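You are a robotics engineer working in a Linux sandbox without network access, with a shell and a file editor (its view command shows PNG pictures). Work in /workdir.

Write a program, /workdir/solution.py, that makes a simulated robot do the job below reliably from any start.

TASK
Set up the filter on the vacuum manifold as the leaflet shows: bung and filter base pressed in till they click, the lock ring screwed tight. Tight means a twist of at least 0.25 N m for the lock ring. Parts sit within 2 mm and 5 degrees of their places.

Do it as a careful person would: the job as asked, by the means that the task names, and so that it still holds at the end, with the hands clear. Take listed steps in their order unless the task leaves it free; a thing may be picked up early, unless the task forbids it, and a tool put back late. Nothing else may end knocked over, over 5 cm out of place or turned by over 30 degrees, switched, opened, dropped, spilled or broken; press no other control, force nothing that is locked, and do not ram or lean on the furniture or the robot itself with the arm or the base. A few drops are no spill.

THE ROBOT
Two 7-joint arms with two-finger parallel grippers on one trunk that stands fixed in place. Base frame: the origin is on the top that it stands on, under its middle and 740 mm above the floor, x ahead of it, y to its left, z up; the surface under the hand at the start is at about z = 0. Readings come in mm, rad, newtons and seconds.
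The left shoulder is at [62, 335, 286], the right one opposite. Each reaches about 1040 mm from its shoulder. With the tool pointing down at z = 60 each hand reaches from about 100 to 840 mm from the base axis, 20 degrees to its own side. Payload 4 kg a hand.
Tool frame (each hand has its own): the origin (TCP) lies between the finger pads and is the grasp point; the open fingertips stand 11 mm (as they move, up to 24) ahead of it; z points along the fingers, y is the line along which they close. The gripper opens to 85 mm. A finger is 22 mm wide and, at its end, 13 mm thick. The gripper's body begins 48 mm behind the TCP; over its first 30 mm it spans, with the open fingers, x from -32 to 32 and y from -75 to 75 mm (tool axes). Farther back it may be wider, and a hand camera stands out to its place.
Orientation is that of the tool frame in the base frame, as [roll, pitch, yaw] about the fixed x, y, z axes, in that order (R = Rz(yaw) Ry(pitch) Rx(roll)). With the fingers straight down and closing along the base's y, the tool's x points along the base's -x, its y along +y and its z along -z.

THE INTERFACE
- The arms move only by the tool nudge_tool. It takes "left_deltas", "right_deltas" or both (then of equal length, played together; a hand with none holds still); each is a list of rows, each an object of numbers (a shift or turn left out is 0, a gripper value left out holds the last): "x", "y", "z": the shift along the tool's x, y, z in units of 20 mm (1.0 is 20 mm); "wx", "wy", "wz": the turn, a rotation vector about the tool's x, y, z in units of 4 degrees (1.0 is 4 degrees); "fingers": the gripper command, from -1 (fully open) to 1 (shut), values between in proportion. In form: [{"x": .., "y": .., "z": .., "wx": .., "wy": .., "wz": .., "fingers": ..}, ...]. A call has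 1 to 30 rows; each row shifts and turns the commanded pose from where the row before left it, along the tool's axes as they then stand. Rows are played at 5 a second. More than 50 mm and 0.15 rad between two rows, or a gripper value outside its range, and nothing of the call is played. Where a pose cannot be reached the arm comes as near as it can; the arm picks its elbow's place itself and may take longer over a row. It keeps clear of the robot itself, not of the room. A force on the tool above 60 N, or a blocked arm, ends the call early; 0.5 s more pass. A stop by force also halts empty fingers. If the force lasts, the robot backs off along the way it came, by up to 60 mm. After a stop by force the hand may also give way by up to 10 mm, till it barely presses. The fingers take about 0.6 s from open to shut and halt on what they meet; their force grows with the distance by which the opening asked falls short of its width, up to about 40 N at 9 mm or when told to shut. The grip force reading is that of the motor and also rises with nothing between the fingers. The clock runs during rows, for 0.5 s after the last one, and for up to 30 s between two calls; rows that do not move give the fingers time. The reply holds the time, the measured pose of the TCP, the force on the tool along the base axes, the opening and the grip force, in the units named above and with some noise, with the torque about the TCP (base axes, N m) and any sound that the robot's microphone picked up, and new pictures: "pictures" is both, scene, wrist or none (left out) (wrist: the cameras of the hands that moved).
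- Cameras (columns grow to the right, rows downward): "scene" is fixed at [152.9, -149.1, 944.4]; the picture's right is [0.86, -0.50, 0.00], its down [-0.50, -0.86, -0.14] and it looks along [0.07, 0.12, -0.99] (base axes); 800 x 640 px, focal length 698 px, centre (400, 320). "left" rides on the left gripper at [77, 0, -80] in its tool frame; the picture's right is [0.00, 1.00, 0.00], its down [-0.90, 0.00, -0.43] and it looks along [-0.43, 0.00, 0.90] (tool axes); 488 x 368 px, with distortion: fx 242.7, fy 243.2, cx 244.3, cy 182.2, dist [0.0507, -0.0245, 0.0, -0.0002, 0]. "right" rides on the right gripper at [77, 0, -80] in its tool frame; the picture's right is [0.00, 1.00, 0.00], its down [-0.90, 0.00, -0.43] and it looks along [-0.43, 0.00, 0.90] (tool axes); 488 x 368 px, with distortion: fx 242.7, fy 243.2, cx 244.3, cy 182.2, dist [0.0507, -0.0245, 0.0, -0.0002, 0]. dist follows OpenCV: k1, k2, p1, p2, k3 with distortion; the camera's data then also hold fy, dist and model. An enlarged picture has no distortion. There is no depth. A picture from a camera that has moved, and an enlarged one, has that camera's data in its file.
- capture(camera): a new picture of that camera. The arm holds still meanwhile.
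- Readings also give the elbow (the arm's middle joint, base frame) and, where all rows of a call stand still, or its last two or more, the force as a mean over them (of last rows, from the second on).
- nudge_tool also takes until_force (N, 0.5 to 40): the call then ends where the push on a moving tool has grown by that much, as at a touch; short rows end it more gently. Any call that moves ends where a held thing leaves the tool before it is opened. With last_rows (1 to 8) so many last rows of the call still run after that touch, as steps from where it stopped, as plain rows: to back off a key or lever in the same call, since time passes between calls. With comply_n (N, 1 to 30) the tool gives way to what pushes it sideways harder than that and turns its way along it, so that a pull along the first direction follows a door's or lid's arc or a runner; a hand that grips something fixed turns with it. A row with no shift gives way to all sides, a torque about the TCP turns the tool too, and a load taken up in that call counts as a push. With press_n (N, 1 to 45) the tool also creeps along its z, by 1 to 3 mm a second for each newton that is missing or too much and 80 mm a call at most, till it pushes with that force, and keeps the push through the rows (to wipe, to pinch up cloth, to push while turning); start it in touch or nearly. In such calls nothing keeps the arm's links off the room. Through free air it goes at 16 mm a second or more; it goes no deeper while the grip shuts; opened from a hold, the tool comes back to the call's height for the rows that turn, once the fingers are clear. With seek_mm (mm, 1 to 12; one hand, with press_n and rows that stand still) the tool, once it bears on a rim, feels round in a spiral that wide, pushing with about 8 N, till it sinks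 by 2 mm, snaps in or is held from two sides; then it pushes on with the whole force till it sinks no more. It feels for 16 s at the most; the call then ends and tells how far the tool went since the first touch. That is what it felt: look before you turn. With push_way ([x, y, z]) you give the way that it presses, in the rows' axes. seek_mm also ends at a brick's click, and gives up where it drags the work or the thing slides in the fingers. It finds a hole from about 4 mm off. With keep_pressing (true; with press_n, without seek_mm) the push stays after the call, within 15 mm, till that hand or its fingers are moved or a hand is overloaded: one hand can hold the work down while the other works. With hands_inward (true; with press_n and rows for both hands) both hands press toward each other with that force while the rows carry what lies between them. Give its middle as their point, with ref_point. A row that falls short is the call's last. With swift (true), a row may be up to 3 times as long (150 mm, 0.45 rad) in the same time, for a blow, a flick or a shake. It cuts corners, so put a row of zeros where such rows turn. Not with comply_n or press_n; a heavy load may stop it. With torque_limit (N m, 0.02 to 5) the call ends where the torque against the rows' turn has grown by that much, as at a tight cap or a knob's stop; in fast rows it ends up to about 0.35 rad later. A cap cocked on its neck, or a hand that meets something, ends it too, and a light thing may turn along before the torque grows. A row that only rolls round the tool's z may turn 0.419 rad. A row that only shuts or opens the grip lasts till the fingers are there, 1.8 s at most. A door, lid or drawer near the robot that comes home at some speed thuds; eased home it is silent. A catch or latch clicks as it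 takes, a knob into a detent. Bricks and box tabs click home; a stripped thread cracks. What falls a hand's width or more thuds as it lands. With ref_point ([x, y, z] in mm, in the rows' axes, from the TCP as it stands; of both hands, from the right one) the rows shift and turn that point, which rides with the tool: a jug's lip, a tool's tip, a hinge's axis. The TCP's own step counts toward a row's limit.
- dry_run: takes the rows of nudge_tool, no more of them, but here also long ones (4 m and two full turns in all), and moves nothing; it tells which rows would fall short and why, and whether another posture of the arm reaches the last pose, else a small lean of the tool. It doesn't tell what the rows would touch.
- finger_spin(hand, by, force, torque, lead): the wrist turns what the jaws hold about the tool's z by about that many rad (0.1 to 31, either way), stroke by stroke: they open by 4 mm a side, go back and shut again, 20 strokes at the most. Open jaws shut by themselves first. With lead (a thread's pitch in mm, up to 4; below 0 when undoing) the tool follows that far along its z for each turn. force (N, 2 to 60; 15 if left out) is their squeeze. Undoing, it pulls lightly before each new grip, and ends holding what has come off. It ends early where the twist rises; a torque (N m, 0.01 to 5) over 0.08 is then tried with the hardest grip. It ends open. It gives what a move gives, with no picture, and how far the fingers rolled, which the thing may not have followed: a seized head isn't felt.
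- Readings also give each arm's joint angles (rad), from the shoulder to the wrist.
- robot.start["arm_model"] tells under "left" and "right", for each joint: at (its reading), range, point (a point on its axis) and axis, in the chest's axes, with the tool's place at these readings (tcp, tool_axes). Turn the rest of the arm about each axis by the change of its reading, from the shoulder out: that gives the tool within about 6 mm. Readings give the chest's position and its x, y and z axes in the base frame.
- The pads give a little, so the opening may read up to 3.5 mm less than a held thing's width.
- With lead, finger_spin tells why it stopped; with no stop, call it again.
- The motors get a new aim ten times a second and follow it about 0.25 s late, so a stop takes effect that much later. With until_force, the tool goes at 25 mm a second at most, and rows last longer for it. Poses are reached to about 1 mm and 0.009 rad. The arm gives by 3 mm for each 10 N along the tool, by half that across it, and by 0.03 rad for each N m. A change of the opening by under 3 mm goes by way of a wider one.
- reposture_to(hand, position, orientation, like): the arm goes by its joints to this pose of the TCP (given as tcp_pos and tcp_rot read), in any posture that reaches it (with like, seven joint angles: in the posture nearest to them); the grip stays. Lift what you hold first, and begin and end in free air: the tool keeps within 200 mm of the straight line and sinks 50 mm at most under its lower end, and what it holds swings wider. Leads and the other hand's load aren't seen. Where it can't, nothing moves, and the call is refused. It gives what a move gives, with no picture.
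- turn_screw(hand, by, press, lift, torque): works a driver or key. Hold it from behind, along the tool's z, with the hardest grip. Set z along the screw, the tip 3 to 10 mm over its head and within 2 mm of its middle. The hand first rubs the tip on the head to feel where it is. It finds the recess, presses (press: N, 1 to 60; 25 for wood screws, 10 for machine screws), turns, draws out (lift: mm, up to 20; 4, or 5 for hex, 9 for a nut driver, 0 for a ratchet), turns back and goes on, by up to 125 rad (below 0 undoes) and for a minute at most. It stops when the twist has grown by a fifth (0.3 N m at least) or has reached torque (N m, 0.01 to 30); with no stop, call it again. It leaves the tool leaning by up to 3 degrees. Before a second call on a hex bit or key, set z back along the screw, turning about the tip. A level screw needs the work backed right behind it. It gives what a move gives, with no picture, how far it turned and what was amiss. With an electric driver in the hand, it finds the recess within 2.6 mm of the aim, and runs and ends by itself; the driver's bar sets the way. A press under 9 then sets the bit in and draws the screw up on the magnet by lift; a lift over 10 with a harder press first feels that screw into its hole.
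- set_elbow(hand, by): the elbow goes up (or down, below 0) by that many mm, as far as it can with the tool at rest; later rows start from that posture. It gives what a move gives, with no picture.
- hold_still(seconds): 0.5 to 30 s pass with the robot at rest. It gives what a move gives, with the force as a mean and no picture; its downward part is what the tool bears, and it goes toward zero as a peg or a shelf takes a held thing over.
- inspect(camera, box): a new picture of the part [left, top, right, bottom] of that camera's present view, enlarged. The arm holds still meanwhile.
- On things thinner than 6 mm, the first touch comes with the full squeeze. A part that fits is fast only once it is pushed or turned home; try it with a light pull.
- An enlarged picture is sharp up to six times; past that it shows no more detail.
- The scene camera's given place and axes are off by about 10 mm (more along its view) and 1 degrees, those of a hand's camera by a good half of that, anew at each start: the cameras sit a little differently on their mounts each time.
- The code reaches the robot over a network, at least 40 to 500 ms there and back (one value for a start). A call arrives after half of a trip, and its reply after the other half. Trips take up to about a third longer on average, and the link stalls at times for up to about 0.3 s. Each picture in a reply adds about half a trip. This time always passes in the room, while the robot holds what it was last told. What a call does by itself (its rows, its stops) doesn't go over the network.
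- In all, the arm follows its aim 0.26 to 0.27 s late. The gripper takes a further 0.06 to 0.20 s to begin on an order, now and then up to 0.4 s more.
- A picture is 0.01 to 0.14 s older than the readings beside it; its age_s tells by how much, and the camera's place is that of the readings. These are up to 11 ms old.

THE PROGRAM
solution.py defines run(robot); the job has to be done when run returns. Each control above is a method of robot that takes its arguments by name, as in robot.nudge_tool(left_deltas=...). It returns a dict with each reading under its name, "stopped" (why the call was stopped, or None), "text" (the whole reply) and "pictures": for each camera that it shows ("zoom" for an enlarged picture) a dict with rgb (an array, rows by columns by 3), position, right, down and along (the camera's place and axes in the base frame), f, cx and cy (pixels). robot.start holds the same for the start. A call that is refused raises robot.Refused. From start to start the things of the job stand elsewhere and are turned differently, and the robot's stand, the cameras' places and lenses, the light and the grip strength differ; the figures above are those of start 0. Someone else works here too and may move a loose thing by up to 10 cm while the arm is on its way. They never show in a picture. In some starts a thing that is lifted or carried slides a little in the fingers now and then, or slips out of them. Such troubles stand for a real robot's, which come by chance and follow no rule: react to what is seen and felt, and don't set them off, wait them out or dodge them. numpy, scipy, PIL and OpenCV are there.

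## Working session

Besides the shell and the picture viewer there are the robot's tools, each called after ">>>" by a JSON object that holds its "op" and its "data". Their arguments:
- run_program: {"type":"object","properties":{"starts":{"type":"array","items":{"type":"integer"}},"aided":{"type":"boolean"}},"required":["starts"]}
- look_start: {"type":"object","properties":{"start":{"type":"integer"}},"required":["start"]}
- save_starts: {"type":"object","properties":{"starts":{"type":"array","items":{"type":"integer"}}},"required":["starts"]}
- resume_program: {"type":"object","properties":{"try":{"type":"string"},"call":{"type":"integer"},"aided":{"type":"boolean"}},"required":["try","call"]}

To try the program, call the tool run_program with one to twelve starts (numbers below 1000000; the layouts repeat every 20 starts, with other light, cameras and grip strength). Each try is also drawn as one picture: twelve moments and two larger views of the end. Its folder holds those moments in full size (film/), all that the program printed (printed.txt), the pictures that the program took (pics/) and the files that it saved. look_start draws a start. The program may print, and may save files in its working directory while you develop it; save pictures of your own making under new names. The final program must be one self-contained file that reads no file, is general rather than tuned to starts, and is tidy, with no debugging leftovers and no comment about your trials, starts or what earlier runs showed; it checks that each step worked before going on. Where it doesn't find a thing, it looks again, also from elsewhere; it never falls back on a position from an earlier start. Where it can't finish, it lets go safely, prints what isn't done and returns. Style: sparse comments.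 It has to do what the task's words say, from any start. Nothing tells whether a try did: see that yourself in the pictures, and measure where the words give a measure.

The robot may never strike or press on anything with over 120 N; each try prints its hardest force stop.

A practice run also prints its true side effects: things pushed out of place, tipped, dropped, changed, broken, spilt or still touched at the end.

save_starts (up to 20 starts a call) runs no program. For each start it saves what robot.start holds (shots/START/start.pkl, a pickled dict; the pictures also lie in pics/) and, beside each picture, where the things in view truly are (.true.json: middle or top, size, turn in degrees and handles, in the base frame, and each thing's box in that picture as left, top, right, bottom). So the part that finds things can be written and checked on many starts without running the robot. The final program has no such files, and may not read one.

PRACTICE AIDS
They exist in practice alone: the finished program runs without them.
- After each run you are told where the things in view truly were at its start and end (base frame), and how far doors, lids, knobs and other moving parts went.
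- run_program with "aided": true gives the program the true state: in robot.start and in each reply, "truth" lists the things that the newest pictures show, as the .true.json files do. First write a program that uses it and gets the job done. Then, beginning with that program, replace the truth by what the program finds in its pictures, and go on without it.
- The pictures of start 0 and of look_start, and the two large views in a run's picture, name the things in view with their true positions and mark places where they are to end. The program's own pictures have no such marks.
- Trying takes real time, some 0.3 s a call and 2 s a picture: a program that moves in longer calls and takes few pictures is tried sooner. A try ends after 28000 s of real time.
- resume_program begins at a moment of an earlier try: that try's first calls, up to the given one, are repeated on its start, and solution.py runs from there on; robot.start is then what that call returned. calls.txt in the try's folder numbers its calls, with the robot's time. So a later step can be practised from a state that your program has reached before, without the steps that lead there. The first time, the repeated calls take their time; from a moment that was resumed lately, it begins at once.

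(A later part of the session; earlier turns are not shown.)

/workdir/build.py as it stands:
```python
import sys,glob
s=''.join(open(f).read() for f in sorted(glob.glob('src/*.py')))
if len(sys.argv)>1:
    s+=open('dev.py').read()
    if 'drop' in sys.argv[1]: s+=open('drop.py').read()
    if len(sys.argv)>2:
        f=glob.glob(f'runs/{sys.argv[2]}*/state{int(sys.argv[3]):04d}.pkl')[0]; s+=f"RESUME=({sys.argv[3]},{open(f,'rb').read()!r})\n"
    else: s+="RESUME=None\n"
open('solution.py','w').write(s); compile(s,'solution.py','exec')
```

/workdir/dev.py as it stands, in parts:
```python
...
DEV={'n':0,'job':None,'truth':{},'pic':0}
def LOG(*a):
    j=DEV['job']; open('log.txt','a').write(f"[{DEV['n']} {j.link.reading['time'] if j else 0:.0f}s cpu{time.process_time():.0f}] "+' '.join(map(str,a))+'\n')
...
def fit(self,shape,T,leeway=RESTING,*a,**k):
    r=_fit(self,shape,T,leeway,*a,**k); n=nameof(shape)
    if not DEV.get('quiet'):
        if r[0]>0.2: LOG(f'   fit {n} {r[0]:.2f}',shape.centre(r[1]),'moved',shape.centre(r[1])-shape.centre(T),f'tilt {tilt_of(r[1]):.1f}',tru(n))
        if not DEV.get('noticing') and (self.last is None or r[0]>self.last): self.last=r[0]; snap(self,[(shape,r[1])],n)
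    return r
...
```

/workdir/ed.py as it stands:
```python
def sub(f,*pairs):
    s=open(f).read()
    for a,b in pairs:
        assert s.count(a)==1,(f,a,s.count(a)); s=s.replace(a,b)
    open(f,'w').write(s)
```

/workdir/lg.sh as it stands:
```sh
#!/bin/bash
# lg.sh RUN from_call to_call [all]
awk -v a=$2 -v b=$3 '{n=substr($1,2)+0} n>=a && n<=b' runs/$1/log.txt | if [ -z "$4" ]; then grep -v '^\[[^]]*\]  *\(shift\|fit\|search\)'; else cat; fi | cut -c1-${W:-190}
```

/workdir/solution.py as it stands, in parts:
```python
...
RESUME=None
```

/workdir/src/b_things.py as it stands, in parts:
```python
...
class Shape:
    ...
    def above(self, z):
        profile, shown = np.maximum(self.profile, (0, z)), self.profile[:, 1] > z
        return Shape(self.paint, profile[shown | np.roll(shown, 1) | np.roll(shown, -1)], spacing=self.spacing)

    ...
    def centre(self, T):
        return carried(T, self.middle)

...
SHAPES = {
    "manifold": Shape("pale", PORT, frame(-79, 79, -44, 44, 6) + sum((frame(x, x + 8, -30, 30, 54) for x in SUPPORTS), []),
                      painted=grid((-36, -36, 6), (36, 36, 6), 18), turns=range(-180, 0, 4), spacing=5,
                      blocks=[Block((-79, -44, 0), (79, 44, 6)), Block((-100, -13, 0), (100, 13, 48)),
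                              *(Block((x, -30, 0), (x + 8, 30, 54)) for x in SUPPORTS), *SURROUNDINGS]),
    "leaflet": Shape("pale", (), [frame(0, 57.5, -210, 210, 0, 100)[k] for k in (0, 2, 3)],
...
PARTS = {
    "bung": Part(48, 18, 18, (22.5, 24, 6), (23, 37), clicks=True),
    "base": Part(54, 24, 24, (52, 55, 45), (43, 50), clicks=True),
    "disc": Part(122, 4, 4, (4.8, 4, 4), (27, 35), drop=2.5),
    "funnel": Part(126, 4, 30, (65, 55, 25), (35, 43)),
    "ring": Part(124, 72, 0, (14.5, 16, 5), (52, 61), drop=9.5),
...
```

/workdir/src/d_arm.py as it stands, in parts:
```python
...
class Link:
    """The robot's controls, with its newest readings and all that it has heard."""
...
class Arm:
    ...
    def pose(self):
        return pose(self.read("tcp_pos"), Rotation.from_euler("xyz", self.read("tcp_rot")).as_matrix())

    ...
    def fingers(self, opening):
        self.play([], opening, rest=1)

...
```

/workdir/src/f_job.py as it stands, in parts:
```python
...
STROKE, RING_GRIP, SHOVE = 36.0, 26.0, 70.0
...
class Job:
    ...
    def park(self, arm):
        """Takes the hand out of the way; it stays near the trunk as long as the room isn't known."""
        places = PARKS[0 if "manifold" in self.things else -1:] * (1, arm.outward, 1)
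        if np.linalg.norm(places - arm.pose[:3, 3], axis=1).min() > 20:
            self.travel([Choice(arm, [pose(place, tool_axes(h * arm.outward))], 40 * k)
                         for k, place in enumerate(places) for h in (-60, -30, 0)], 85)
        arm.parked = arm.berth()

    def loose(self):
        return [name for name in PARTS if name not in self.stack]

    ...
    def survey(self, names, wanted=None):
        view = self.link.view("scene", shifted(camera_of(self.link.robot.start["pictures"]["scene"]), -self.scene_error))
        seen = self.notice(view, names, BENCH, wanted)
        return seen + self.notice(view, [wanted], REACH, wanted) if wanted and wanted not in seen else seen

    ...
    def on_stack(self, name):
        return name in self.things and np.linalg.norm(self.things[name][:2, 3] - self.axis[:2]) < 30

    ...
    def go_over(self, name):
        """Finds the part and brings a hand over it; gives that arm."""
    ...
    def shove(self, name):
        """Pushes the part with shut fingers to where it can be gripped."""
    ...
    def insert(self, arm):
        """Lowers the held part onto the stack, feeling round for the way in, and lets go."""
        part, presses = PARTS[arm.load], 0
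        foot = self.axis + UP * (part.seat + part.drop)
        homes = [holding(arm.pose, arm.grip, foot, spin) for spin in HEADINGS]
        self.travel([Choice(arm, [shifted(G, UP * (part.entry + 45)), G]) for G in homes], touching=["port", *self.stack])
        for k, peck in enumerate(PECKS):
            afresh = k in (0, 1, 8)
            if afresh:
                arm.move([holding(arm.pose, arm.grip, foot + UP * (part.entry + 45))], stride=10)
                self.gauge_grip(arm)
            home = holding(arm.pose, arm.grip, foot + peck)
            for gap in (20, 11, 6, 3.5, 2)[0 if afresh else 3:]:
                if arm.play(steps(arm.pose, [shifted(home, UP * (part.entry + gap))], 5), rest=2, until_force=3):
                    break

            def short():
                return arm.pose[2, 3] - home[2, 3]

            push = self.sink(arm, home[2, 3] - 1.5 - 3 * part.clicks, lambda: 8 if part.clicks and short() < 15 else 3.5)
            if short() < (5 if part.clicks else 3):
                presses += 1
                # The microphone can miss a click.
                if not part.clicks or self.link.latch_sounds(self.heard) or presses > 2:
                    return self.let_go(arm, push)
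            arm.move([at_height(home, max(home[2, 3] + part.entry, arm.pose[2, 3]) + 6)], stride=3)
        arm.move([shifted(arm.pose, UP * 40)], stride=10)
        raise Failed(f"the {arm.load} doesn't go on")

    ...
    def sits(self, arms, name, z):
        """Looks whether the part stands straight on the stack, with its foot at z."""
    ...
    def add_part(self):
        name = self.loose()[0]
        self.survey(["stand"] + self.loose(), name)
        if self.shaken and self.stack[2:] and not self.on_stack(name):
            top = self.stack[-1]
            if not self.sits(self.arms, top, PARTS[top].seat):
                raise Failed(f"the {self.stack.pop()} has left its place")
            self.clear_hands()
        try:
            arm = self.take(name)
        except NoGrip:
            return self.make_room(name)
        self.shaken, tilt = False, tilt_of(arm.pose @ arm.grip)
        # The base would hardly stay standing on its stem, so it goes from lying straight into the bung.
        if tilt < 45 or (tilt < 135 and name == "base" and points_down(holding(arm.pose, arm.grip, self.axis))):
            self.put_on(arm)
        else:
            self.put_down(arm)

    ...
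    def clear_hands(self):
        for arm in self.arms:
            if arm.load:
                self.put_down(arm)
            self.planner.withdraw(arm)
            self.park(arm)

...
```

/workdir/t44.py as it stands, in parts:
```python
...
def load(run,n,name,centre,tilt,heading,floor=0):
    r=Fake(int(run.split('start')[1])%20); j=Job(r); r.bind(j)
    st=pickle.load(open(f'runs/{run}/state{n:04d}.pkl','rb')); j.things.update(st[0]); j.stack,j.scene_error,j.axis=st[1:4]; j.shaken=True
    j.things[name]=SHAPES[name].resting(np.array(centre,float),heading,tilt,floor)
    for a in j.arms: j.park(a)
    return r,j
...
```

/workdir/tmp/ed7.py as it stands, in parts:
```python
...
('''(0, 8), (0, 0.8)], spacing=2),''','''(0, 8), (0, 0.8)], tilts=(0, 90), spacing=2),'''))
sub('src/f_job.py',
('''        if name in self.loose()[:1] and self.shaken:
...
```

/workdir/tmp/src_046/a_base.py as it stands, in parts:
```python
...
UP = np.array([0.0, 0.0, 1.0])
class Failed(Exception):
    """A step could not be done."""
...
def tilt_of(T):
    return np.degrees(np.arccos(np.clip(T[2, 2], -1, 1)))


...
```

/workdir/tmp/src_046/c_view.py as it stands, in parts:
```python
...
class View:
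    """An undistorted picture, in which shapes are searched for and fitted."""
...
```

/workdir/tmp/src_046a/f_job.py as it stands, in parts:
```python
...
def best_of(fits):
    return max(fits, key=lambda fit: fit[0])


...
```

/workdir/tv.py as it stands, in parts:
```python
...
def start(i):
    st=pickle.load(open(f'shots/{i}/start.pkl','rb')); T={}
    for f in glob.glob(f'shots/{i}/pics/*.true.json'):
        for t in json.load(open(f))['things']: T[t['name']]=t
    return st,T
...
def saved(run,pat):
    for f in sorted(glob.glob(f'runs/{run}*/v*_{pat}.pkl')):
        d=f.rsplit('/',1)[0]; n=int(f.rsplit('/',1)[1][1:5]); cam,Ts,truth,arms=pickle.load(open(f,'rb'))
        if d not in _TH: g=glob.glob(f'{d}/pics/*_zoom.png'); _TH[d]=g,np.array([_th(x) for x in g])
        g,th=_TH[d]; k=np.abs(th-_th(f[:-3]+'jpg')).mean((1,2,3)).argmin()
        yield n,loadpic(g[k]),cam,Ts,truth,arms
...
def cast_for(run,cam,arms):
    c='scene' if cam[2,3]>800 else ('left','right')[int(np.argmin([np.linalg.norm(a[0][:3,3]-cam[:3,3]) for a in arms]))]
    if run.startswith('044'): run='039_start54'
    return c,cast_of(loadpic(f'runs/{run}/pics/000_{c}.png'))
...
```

View /workdir/tmp/a.png

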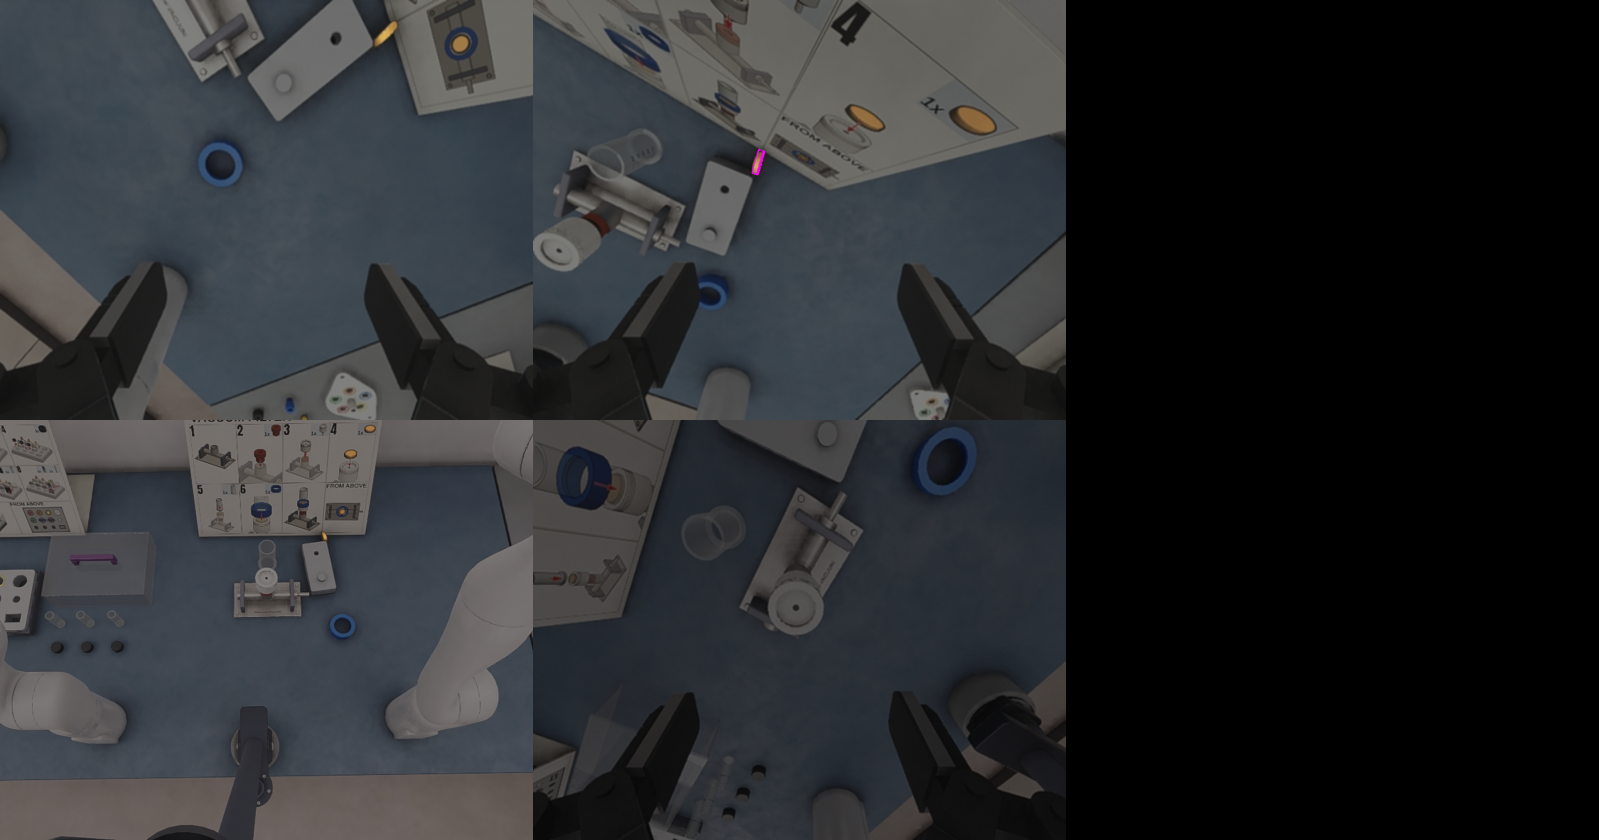

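```bash
cd /workdir && ls runs/046_start101/state03*; OMP_NUM_THREADS=1 python3 t37.py 046_start101 funnel "(314,316,331)" 313 2>&1 | tail -4; python3 build.py devdrop 046_start100 139
```

```text
runs/046_start101/state0312.pkl
runs/046_start101/state0325.pkl
runs/046_start101/state0371.pkl
  File "/workdir/t37.py", line 4, in <module>
    st=pickle.load(open(f'runs/{run}/state{stn:04d}.pkl','rb')); j.stack,j.scene_error,j.axis=st[1:4]; j.shaken=True
                   ~~~~^^^^^^^^^^^^^^^^^^^^^^^^^^^^^^^^^^^^^^^
FileNotFoundError: [Errno 2] No such file or directory: 'runs/046_start101/state0313.pkl'
```

>>> {"op": "resume_program", "data": {"try": "046_start100", "call": 139, "aided": true}}

```text
start 100: the program ran to its end; ended at 1618 s after 365 calls; force stops 0; side effects: none; picture: runs/048_start100/film.png
truly, at the start (base frame, mm): sintered filter disc middle [395.0, -166.0, 42.0], turned -74.0 degrees; filter funnel middle [373.0, 174.0, 43.0], turned -150.0 degrees; rubber bung middle [423.0, -4.0, 15.0], turned -34.0 degrees; filter base middle [297.0, -256.0, 36.0], turned -77.0 degrees; lock ring middle [220.0, 44.0, 11.0], turned 55.0 degrees; filter leaflet middle [624.0, -30.0, 133.0], turned -90.0 degrees; clear case cover middle [422.0, 365.0, 52.0], turned -90.0 degrees; filter parts stand middle [428.0, -156.0, 19.0], turned -74.0 degrees; test vial middle [295.0, 320.0, 31.0], turned -90.0 degrees; test vial middle [295.0, 390.0, 31.0], turned -90.0 degrees; black vial cap middle [235.0, 320.0, 7.0], turned -90.0 degrees; black vial cap middle [235.0, 390.0, 7.0], turned -90.0 degrees
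truly, at the end (base frame, mm): sintered filter disc middle [395.0, -165.0, 42.0], turned -74.0 degrees; filter funnel middle [373.0, 174.0, 43.0], turned -150.0 degrees; rubber bung middle [423.0, -31.0, 15.0], turned -129.0 degrees; filter base middle [354.0, -31.0, 77.0], turned -22.0 degrees; lock ring middle [220.0, 44.0, 11.0], turned 55.0 degrees; clear case cover middle [422.0, 365.0, 52.0], turned -90.0 degrees; kit leaflet middle [634.0, 640.0, 133.0], turned -90.0 degrees; test vial middle [295.0, 390.0, 31.0], turned -90.0 degrees
Trouble: the base doesn't sit right.
Trouble: the base doesn't sit right.
Trouble: the base can't be reached.
Trouble: the base doesn't sit right.
Trouble: the base doesn't sit right.
Trouble: the base doesn't sit right.
Not done: the base isn't on; the disc isn't on; the funnel isn't on; the ring isn't on; the ring isn't tight; the bung isn't clicked in.
sounds ['snap', 'thud'] calls 501 pics 48 cpu 490 time 1617.7
```

```bash
cd /workdir; W=210 ./lg.sh 048_start100 139 262 all | grep -v "search\|fit [a-z]* 0.[0-5]\|fit stand\|fit disc\|fit ring\|fit funnel" | head -150
```

```text
[140 542s cpu5]    fit manifold 0.72 [349.92 -30.11  33.  ] moved [-0.01 -0.03  0.  ] tilt 0.0 
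[140 542s cpu5]   noticed ['leaflet', 'manifold']
[140 542s cpu5] === step; stack ['bung'] ['snap', 'thud']
[140 542s cpu6]   plan left [400. 540. 410.] h0 t0 way [410] from q [ 0.86  0.67 -0.37  1.32  0.24  1.2  -1.11] 0.8s
[142 554s cpu77]    fit freely base 0.46 [  39.9  -161.83   25.38] moved [-0.15  0.15  1.93] tilt 90.2 ([38.0, -168.0, 24.0], 90)
[142 554s cpu77]    fit freely base 0.46 [  39.91 -161.83   25.34] moved [-0.13  0.15  1.89] tilt 90.2 ([38.0, -168.0, 24.0], 90)
[142 554s cpu78]    fit freely base 0.45 [  39.91 -161.85   25.38] moved [-0.14  0.14  1.93] tilt 90.3 ([38.0, -168.0, 24.0], 90)
[142 554s cpu78]    fit freely base 0.46 [  39.92 -161.85   25.27] moved [-0.13  0.14  1.82] tilt 90.3 ([38.0, -168.0, 24.0], 90)
[142 554s cpu79]    fit freely base 0.33 [344.81 -58.41  27.25] moved [ 1.72 -0.25 -1.08] tilt 65.4 ([38.0, -168.0, 24.0], 90)
[142 554s cpu79]    fit freely base 0.27 [344.05 -68.75  28.33] moved [ 0.26  1.53 -0.  ] tilt 65.4 ([38.0, -168.0, 24.0], 90)
[142 554s cpu80]    fit freely base 0.43 [546.65 116.84  43.74] moved [ 0.4   0.17 -0.57] tilt 120.9 ([38.0, -168.0, 24.0], 90)
[142 554s cpu80]    fit freely base 0.33 [ 542.88 -215.71   42.63] moved [ 1.09 -0.23 -1.68] tilt 121.6 ([38.0, -168.0, 24.0], 90)
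[142 554s cpu81]    fit freely base 0.26 [350.19 -69.58  46.79] moved [ 0.07 -0.05 -1.75] tilt 153.7 ([38.0, -168.0, 24.0], 90)
[142 554s cpu82]   noticed ['stand', 'base', 'disc', 'funnel', 'ring']
[142 554s cpu82] take base
[142 554s cpu83]   plan left [  40. -143.   95.] h-88 t0 way [95] from q [-0.39  0.2   0.23  1.31 -0.05  1.64  0.61] 1.0s
[142 554s cpu85]   plan left [  40. -162.  250.] h30 t0 way [250] from q [-0.39  0.2   0.23  1.31 -0.05  1.64  0.61] 1.8s
[144 591s cpu85]    fit base 0.73 [  37.81 -167.69   23.45] moved [-2.24 -5.71  0.  ] tilt 90.0 ([38.0, -168.0, 24.0], 90)
[144 591s cpu87]   noticed ['base']
[144 591s cpu89]   plan left [  37. -149.   95.] h-88 t0 way [95] from q [ 1.11  0.64 -0.87  1.38  0.48  1.34 -2.52] 1.7s
[146 600s cpu89]    fit base 0.70 [  37.5  -168.19   23.45] moved [-0.31 -0.5   0.  ] tilt 90.0 ([38.0, -168.0, 24.0], 90)
[146 600s cpu90]    fit freely base 0.63 [  37.46 -168.48   24.21] moved [-0.04 -0.29  0.76] tilt 89.0 ([38.0, -168.0, 24.0], 90)
[151 610s cpu90]   fingers left 0 -> 47.3 26.6 at [  36.6 -149.4   39.1] F [-0.17 -0.01  0.01] 0.0s
[153 614s cpu90] put_down left
[154 614s cpu93]   gauge base foot [54.84 -0.   15.54] -> [55.08 -0.09 15.27] turned 0.1
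[154 614s cpu135]   plan left [169. -63. 129.] h-118 t-0 way [129] from q [ 0.99  1.02 -1.2   1.66  1.02  1.21 -0.91] 4.5s
[157 654s cpu135]    ! ["stopped in row 10 (left hand): the force on the tool changed by as much as was asked; the commanded pose now lies on the row's line, as far along as t"]
[157 654s cpu135]      shift [ 0.   0.  -9.9] -> [168.1 -63.2  39. ] [-0.1 -0.5  0.8] STOP
[157 654s cpu135]   sink push 1.6 at [168.1 -63.2  39. ] over 6.2 F [-0.1 -0.5  0.8] foot-axis [-207.48  -81.84   23.62] 0.0s
[157 654s cpu135] let_go left
[158 656s cpu135]      shift [-0.03 -0.15  0.  ] -> [168.2 -63.2  39. ] [0.21 0.1  0.37] 
[159 657s cpu135]   fingers left 59 -> 58.7 0.0 at [168.2 -63.2  39. ] F [0.19 0.05 0.17] 0.0s
[160 659s cpu135] === step; stack ['bung'] ['snap', 'thud']
[160 659s cpu137]   plan left [400. 540. 410.] h0 t0 way [410, 'J', 410] from q [ 0.55  1.04 -1.36  1.92  1.12  1.22 -0.27] 1.4s
[164 670s cpu138]    fit base 0.70 [164.13 -77.6   23.65] moved [4.83 2.5  0.  ] tilt 89.9 ([162.0, -81.0, 24.0], 90)
[164 670s cpu143]   noticed ['stand', 'base', 'disc', 'funnel', 'ring']
[164 670s cpu143] take base
[164 670s cpu144]   plan right [177. -54.  95.] h61 t-30 way [95] from q [-0.49  0.19  0.09  1.31 -0.02  1.64  0.57] 1.3s
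[164 670s cpu145]   plan right [164. -78. 250.] h60 t0 way [250] from q [-0.49  0.19  0.09  1.31 -0.02  1.64  0.57] 1.1s
[166 684s cpu146]    fit base 0.67 [162.27 -81.35  23.65] moved [-1.87 -3.75  0.  ] tilt 89.9 ([162.0, -81.0, 24.0], 90)
[166 684s cpu148]   noticed ['base', 'ring']
[166 684s cpu149]   plan right [175. -58.  95.] h62 t-30 way [95] from q [ 0.19  0.02 -0.99  2.05  0.02  1.08 -0.14] 0.7s
[168 690s cpu149]    fit base 0.71 [162.12 -80.24  23.65] moved [-0.15  1.11  0.  ] tilt 89.9 ([162.0, -81.0, 24.0], 90)
[168 690s cpu149]    fit freely base 0.63 [162.53 -79.74  24.46] moved [0.41 0.51 0.81] tilt 90.2 ([162.0, -81.0, 24.0], 90)
[173 701s cpu149]   fingers right 0 -> 47.0 27.0 at [174.2 -56.5  36.6] F [-0.26 -0.03  0.01] 0.0s
[175 704s cpu149] put_on right
[175 704s cpu151]   plan right [354. -42. 186.] h107 t60 way [270, 270, 186] from q [ 0.67  0.83 -0.73  1.81  0.39  1.24 -0.52] 1.3s
[178 713s cpu151]    fit base 0.77 [349.82 -30.03 159.04] moved [-0.22  0.13  0.43] tilt 0.4 ([350.0, -30.0, 158.0], 0)
[178 713s cpu151]    fit base 0.75 [349.81 -29.98 158.84] moved [-0.23  0.18  2.23] tilt 0.4 ([350.0, -30.0, 158.0], 0)
[178 713s cpu152]   gauge base foot [-47.69   0.    42.62] -> [-47.17  -0.17  42.68] turned 0.2
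[184 726s cpu152]      shift [  0.   0. -12.] -> [353.7 -42.8 130.7] [ 0.13  0.15 -1.18] 
[185 730s cpu152]      shift [  0.   0. -12.] -> [353.8 -42.8 118.4] [-0.15 -0.02 -0.62] 
[186 732s cpu152]      shift [ 0.   -0.   -3.14] -> [353.9 -42.8 115. ] [ 0.06  0.13 -0.79] 
[187 734s cpu152]      shift [ 0.   0.  -0.7] -> [353.9 -42.7 114.6] [-0.36  0.08 -0.86] 
[188 735s cpu152]      shift [-0.   0.  -0.7] -> [353.7 -42.6 113.5] [-0.07 -0.09 -0.98] 
[189 737s cpu152]      shift [ 0.  -0.  -0.7] -> [353.7 -42.5 113.2] [-0.29  0.   -0.83] 
[190 738s cpu152]      shift [-0.   0.  -0.7] -> [353.6 -42.5 111.7] [ 0.06 -0.34 -0.64] 
[190 738s cpu152]   sink push 0.3 at [353.6 -42.5 111.7] over -0.1 F [ 0.06 -0.34 -0.64] foot-axis [-0.44 -0.16 49.42] 0.1s
[193 744s cpu152]    fit base 0.77 [349.99 -30.27 158.68] moved [-0.06  0.05  0.01] tilt 0.3 ([350.0, -30.0, 157.0], 0)
[193 744s cpu152]    fit base 0.76 [349.98 -30.24 158.5 ] moved [-0.07  0.08  1.83] tilt 0.3 ([350.0, -30.0, 157.0], 0)
[193 744s cpu152]    fit base 0.74 [349.97 -30.19 158.27] moved [-0.09  0.13  3.6 ] tilt 0.2 ([350.0, -30.0, 157.0], 0)
[193 744s cpu153]   gauge base foot [-47.17  -0.17  42.68] -> [-47.08  -0.21  42.81] turned 0.1
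[199 757s cpu153]      shift [  0.   0. -12.] -> [353.7 -42.  130. ] [-0.05  0.07 -1.05] 
[200 761s cpu153]      shift [  0.   0. -12.] -> [353.9 -42.4 117.5] [ 0.13 -0.21 -0.82] 
[201 763s cpu153]      shift [ 0.   -0.   -2.22] -> [353.9 -42.2 115.7] [-0.24  0.19 -0.57] 
[202 764s cpu153]      shift [-0.   0.  -0.7] -> [353.8 -42.3 114.3] [-0.09 -0.19 -0.81] 
[203 766s cpu153]      shift [ 0.  -0.  -0.7] -> [353.8 -42.3 114.2] [ 0.15  0.09 -0.95] 
[204 768s cpu153]      shift [ 0.   0.  -0.7] -> [354.1 -42.1 113. ] [-0.02 -0.2  -0.75] 
[205 769s cpu153]      shift [ 0.  -0.  -0.7] -> [354.  -42.  112.7] [-0.15 -0.13 -0.94] 
[206 771s cpu153]      shift [ 0.  -0.  -0.7] -> [353.6 -42.  112.2] [ 0.32 -0.15 -0.68] 
[207 772s cpu153]      shift [ 0.  -0.  -0.7] -> [353.7 -41.9 111.2] [ 0.35  0.02 -0.78] 
[207 772s cpu153]   sink push 0.1 at [353.7 -41.9 111.2] over -0.6 F [ 0.35  0.02 -0.78] foot-axis [-0.25  0.77 48.95] 0.1s
[211 783s cpu153]      shift [  0.   0. -12.] -> [354.7 -42.9 130.1] [-0.18 -0.04 -1.04] 
[212 786s cpu153]      shift [ -0.  -0. -12.] -> [354.9 -43.2 117.3] [-0.07  0.2  -1.1 ] 
[213 788s cpu153]      shift [ 0.    0.   -2.02] -> [355.1 -43.2 115.3] [ 0.05  0.2  -0.88] 
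[214 790s cpu153]      shift [ 0.   0.  -0.7] -> [355.1 -43.3 114.8] [-0.13 -0.32 -1.09] 
[215 792s cpu153]      shift [ 0.  -0.  -0.7] -> [355.1 -43.2 114.4] [ 0.18 -0.18 -0.97] 
[216 793s cpu153]      shift [ 0.  -0.  -0.7] -> [355.2 -43.  112.9] [-0.25  0.27 -0.89] 
[217 795s cpu153]      shift [-0.   0.  -0.7] -> [355.2 -43.  112.4] [ 0.33 -0.09 -0.61] 
[218 796s cpu153]      shift [ 0.  -0.  -0.7] -> [355.1 -43.2 111.1] [-0.1   0.15 -1.04] 
[218 796s cpu153]   sink push -0.0 at [355.1 -43.2 111.1] over -0.7 F [-0.1   0.15 -1.04] foot-axis [ 1.15 -0.53 48.85] 0.1s
[218 796s cpu153] let_go right
[219 798s cpu153]      shift [-0.03  0.04  0.  ] -> [355.1 -43.2 111.1] [-0.09 -0.02 -0.93] 
[220 799s cpu153]   fingers right 59 -> 59.1 0.0 at [355.1 -43.2 111.1] F [-0.02  0.06 -0.2 ] 0.0s
[221 801s cpu154]   plan right [318.   2. 166.] h135 t0 way [166] from q [-0.66  1.18 -1.26  2.08  0.07  0.5   1.55] 1.6s
[223 806s cpu156]   plan right [362.  13. 166.] h75 t0 way [166] from q [ 0.37  0.56 -0.8   1.79  0.48  0.99  0.99] 1.3s
[225 811s cpu158]   plan right [393. -18. 166.] h15 t0 way [166] from q [ 0.52  0.56 -0.5   1.67  0.3   1.    0.19] 1.5s
[227 817s cpu159]   sits base False [ 1.15 -0.53 -5.15] tilt 0.2 6.4s
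[227 817s cpu159] FAILED in put_on the base doesn't sit right
[227 817s cpu159] === step; stack ['bung'] ['snap', 'thud']
[227 817s cpu160]   plan right [ 400. -540.  410.] h0 t0 way [410] from q [ 0.6   0.5  -0.22  1.69  0.13  0.96 -0.61] 0.8s
[229 824s cpu161]    fit base 0.71 [353.3  -30.3   84.85] moved [ 2.22  0.43 -0.  ] tilt 0.2 ([354.0, -30.0, 77.0], 5)
[229 824s cpu167]   noticed ['stand', 'base', 'disc', 'funnel', 'ring']
[229 824s cpu167] take base
[229 824s cpu170]   plan right [353. -31. 169.] h-0 t-0 way [169] from q [-0.36  0.2   0.26  1.31 -0.05  1.64  0.61] 2.5s
[229 824s cpu170]   plan right [353. -30. 251.] h0 t0 way [251] from q [-0.36  0.2   0.26  1.31 -0.05  1.64  0.61] 0.9s
[231 840s cpu214]    fit freely base 0.58 [354.57 -30.32  79.73] moved [ -6.29  -0.03 -10.27] tilt 5.5 ([354.0, -30.0, 77.0], 5)
[231 840s cpu215]    fit freely base 0.59 [354.48 -30.3   79.67] moved [ -6.37  -0.05 -10.33] tilt 5.6 ([354.0, -30.0, 77.0], 5)
[231 840s cpu215]    fit freely base 0.31 [324.44 -30.94  45.83] moved [ 0.4  -1.3   3.83] tilt 176.7 ([354.0, -30.0, 77.0], 5)
[231 840s cpu215]    fit freely base 0.31 [324.53 -30.81  46.  ] moved [ 0.76 -2.11  4.  ] tilt 176.9 ([354.0, -30.0, 77.0], 5)
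[231 840s cpu215]    fit freely base 0.40 [325.57 -28.48  42.02] moved [-0.37 -0.92  1.28] tilt 26.6 ([354.0, -30.0, 77.0], 5)
[231 840s cpu216]    fit freely base 0.35 [335.71 -31.34  40.71] moved [ 1.26 -0.71 -0.04] tilt 20.6 ([354.0, -30.0, 77.0], 5)
[231 840s cpu216]    fit freely base 0.39 [355.75 -30.41 107.49] moved [ 0.45 -0.19  0.75] tilt 24.7 ([354.0, -30.0, 77.0], 5)
[231 840s cpu216]    fit freely base 0.31 [361.96 -37.41 105.22] moved [ 0.24  4.9  -1.52] tilt 18.4 ([354.0, -30.0, 77.0], 5)
[231 840s cpu216]    fit freely base 0.36 [ 432.86 -146.64   26.61] moved [-0.98 -1.26 -1.72] tilt 63.0 ([354.0, -30.0, 77.0], 5)
[231 840s cpu217]    fit freely base 0.33 [310.84 -34.65  24.17] moved [ 1.12  0.96 -4.16] tilt 50.7 ([354.0, -30.0, 77.0], 5)
[231 840s cpu218]    fit freely base 0.36 [337.23 -30.36  44.45] moved [-2.15  0.27 -4.08] tilt 156.6 ([354.0, -30.0, 77.0], 5)
[231 840s cpu219]    fit freely base 0.36 [337.28 -30.32  44.49] moved [-2.39 -0.43 -4.05] tilt 156.7 ([354.0, -30.0, 77.0], 5)
[231 840s cpu219]    fit freely base 0.30 [357.85 -29.57 112.65] moved [-1.1   0.03 -1.89] tilt 157.1 ([354.0, -30.0, 77.0], 5)
[231 840s cpu219]    fit freely base 0.36 [357.72 -30.95 113.31] moved [-0.93  0.16 -1.23] tilt 160.3 ([354.0, -30.0, 77.0], 5)
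[231 840s cpu219]   noticed ['stand', 'base', 'disc', 'ring']
[231 840s cpu221]   plan right [363. -30. 166.] h0 t-6 way [166] from q [ 0.56  0.34 -0.32  1.66  0.12  1.17 -0.91] 1.6s
[233 872s cpu222]    fit freely base 0.69 [354.56 -30.36  77.95] moved [-0.72 -0.03 -1.73] tilt 5.3 ([354.0, -30.0, 77.0], 5)
[238 883s cpu222]   fingers right 0 -> 46.9 26.2 at [358.6 -30.2 114. ] F [-0.22  0.02  0.02] 0.0s
[240 886s cpu222] put_on right
[240 886s cpu223]   plan right [351. -30. 195.] h-0 t-0 way [195] from q [ 0.53  0.45 -0.31  1.67  0.07  1.11 -0.84] 1.1s
[243 890s cpu223]    fit base 0.65 [349.9  -30.23 158.91] moved [-0.07  0.17 -0.32] tilt 0.3 ([349.0, -30.0, 158.0], 1)
[243 890s cpu223]    fit base 0.65 [349.89 -30.23 158.9 ] moved [-0.07  0.17  1.67] tilt 0.3 ([349.0, -30.0, 158.0], 1)
[243 890s cpu224]   gauge base foot [-0.3   0.   72.27] -> [-0.42 -0.17 72.6 ] turned 0.1
[249 903s cpu224]      shift [  0.   0. -12.] -> [350.6 -29.9 140.7] [-0.11  0.06 -1.07] 
[250 907s cpu224]      shift [ -0.  -0. -12.] -> [350.4 -29.5 128.5] [ 0.09 -0.23 -0.82] 
[251 909s cpu224]      shift [ 0.  -0.  -2.9] -> [350.5 -30.4 126. ] [ 0.14 -0.13 -1.08] 
[252 911s cpu224]      shift [ 0.  -0.  -0.7] -> [350.7 -30.2 125.3] [ 0.16  0.01 -0.51] 
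[253 912s cpu224]      shift [ 0.  -0.  -0.7] -> [350.5 -30.3 124.7] [-0.06  0.25 -1.05] 
[254 914s cpu224]      shift [-0.   0.  -0.7] -> [350.4 -30.5 123.9] [-0.13 -0.26 -0.82] 
[255 915s cpu224]      shift [-0.  -0.  -0.7] -> [350.4 -30.3 123.4] [-0.07  0.46 -1.02] 
[256 917s cpu224]      shift [-0.   0.  -0.7] -> [350.4 -30.2 122.1] [-0.01  0.06 -0.84] 
[256 917s cpu224]   sink push -0.2 at [350.4 -30.2 122.1] over 0.0 F [-0.01  0.06 -0.84] foot-axis [-0.24  0.31 49.5 ] 0.1s
[259 923s cpu224]    fit base 0.67 [349.95 -29.77 159.81] moved [0.02 0.01 0.01] tilt 0.1 ([349.0, -30.0, 159.0], 0)
[259 923s cpu224]    fit base 0.67 [349.92 -29.77 159.79] moved [-0.01  0.    1.98] tilt 0.1 ([349.0, -30.0, 159.0], 0)
[259 923s cpu225]   gauge base foot [-0.42 -0.17 72.6 ] -> [-0.41 -0.17 72.59] turned 0.0
```

View /workdir/runs/048_start100/film.png

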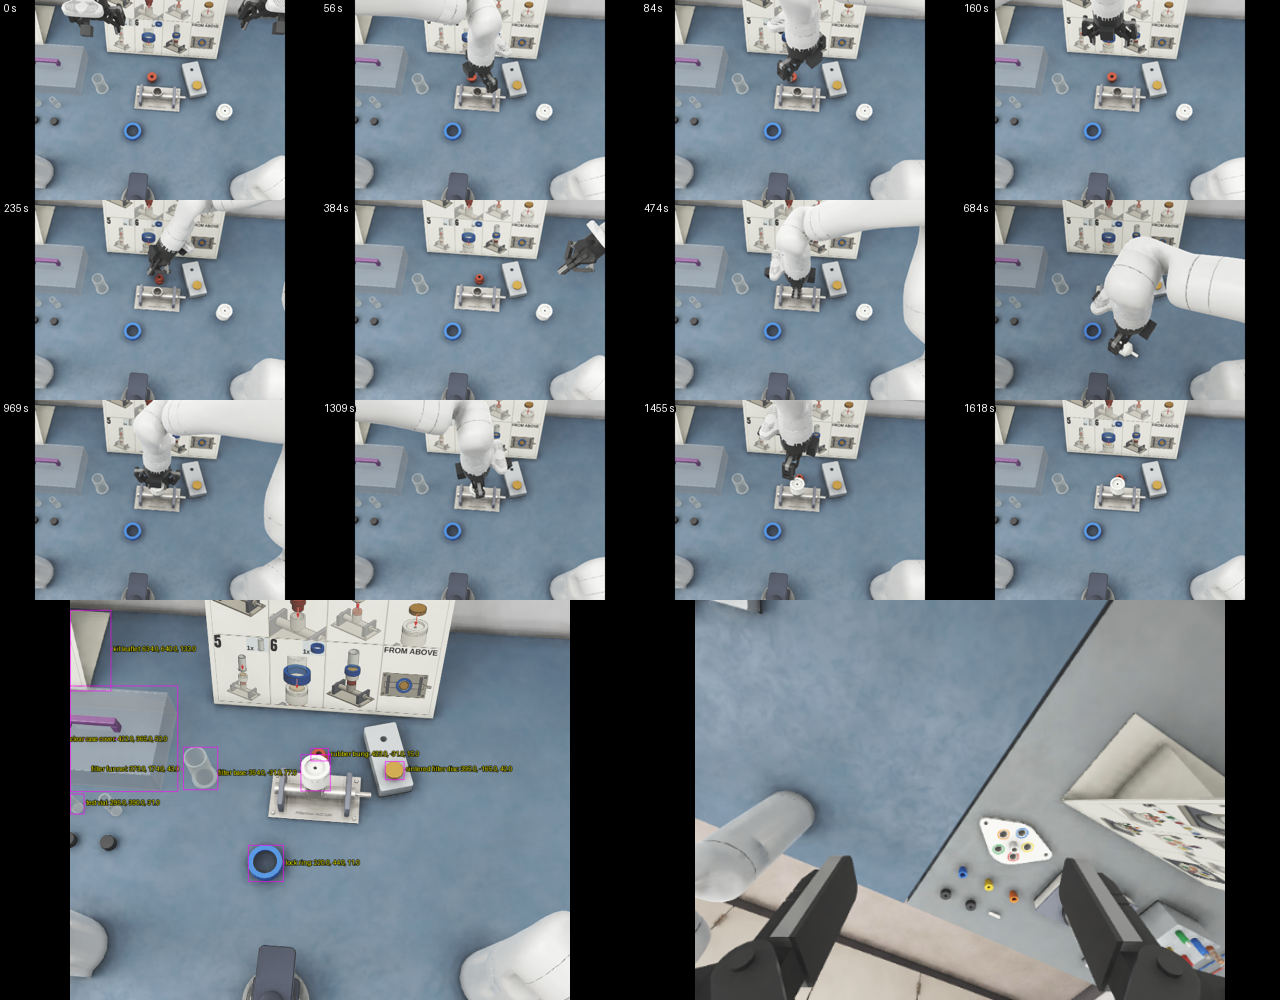

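```bash
cd /workdir && cat > tmp/ed8.py <<'EOF'
from ed import sub
sub('src/f_job.py',
('''                presses += 1
''','''                presses += push > 5
'''),
('''        if self.shaken and self.stack[2:] and not self.on_stack(name):''','''        if self.shaken and self.stack and not self.on_stack(name):'''))
EOF
PYTHONPATH=. python3 tmp/ed8.py
cat > drop.py <<'EOF'
# ---- drop test
DROP={'done':set(),'arm':None,'rng':None,'shove':None}
_take=Job.take
def take(self,name):
    if DROP['rng'] is None:
        DROP['rng']=np.random.default_rng(int(abs(np.sum(self.link.robot.start['pictures']['scene']['rgb'],dtype=np.int64)))%100000)
        DROP['done']=set(DROP['rng'].choice(list(PARTS),3,replace=False)); LOG('NOT DROPPING',DROP['done'])
    if DROP['shove']==name and name in self.things and not self.on_stack(name):
        DROP['shove']=None; arm=self.go_over(name); self.park(arm); LOG('FORCED SHOVE',SHAPES[name].centre(self.things[name]),tilt_of(self.things[name]))
        with suppress(NoWay): self.shove(name); LOG('SHOVED to',SHAPES[name].centre(self.things[name]))
        self.clear_hands(); self.survey(['stand']+self.loose(),name)
    arm=_take(self,name)
    if name not in DROP['done'] and not RESUME and tilt_of(arm.pose@arm.grip)<45: DROP['done'].add(name); DROP['arm']=arm
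    return arm
Job.take=take
_lc=Link.call
def lc(self,control,**k):
    if time.process_time()>900 or DEV['n']>650: raise SystemExit('cap')
    arm=DROP['arm']; key=f'{arm.side}_deltas' if arm else None
    if control=='nudge_tool' and key in k and len(k[key])>3:
        DROP['arm']=None; rows=k[key]; n=min(int(DROP['rng'].uniform(0.1,1.0)*(len(rows)-2)),len(rows)-1)
        rows=[dict(r) for r in rows[:n+2]]; rows[max(n-1,0)]['fingers']=float(1-2*(arm.width+12)/85); k[key]=rows
        name,arm.load=arm.load,None; _lc(self,control,**k); arm.fingers(arm.width+12)
        if not DROP.get('shoved'): DROP['shove']=name; DROP['shoved']=True
        LOG('DROPPED',name,'row',n,'hand',arm.pose[:3,3],'from axis',(arm.pose[:3,3]-DEV['job'].axis)[:2])
        raise Failed(f'the {name} slipped out of the fingers')
    return _lc(self,control,**k)
Link.call=lc
Job.tighten=lambda self:setattr(self,'tight',True)
Job.click_bung=lambda self:setattr(self,'clicked',True)
_run=run
def run(robot):
    try: _run(robot)
    except SystemExit: print('CAP')
EOF
cat > t46.py <<'EOF'
from tv import *
# does sits() recognise bung and base from a view over the stack?
for run in ('047_start76','047_start78','047_start89'):
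  sts=[pickle.load(open(f,'rb')) for f in sorted(glob.glob(f'runs/{run}/state*.pkl'))]; axis=sts[-1][3]
  for tag,name in (('base','bung'),('disc','base')):
    for n,pic,cam,Ts,truth,arms in saved(run,tag):
        if np.linalg.norm(Ts[0][:2,3]-axis[:2])>10: continue
        c,cast=cast_for(run,cam,arms); v=View(pic,cam,cast); z=PARTS[name].seat; sh=SHAPES[name].above(PARTS[name].hidden)
        s,T=best_of(v.fit(sh,pose(axis+UP*(z+more)),(0.3,0.3,5,0.01,0.01,1e-3),1.5) for more in range(0,11,2))
        print(run,n,name,f'{s:.2f}',None if T is None else (T[2,3]-z,tilt_of(T)))
EOF
OMP_NUM_THREADS=1 python3 t46.py & OMP_NUM_THREADS=1 timeout 200 python3 t37.py 046_start101 funnel "(314,316)" 312 2>&1 | tail -4; wait; python3 build.py devdrop
```

```text
047_start76 100 bung 0.00 (np.float64(4.933396520233181), np.float64(0.002393722478717403))
047_start76 135 base 0.33 (np.float64(1.850427956518125), np.float64(0.19446330834337117))
047_start76 151 base 0.43 (np.float64(-0.11773975239367473), np.float64(0.4210141216630556))
047_start78 89 bung 0.59 (np.float64(-0.26057450566867857), np.float64(0.021545731468318605))
047_start78 127 base 0.29 (np.float64(1.0404743376687549), np.float64(0.162655378934768))
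047_start78 143 base 0.42 (np.float64(1.5045309626697332), np.float64(0.6135890484637273))
047_start89 81 bung 0.66 (np.float64(0.8028712986846074), np.float64(0.0497690234309889))
047_start89 113 base 0.38 (np.float64(1.060949135419797), np.float64(0.14765372216168599))
047_start89 129 base 0.43 (np.float64(0.8166052679330633), np.float64(0.05127109439149724))
314 scene ['funnel'] (array([452.04, 129.12,  54.86]), 150, -171, np.float64(0.53)) 80s
316 left ['funnel'] (array([376.18,  30.46,  21.53]), 93, 90, np.float64(0.43)) 51s
```

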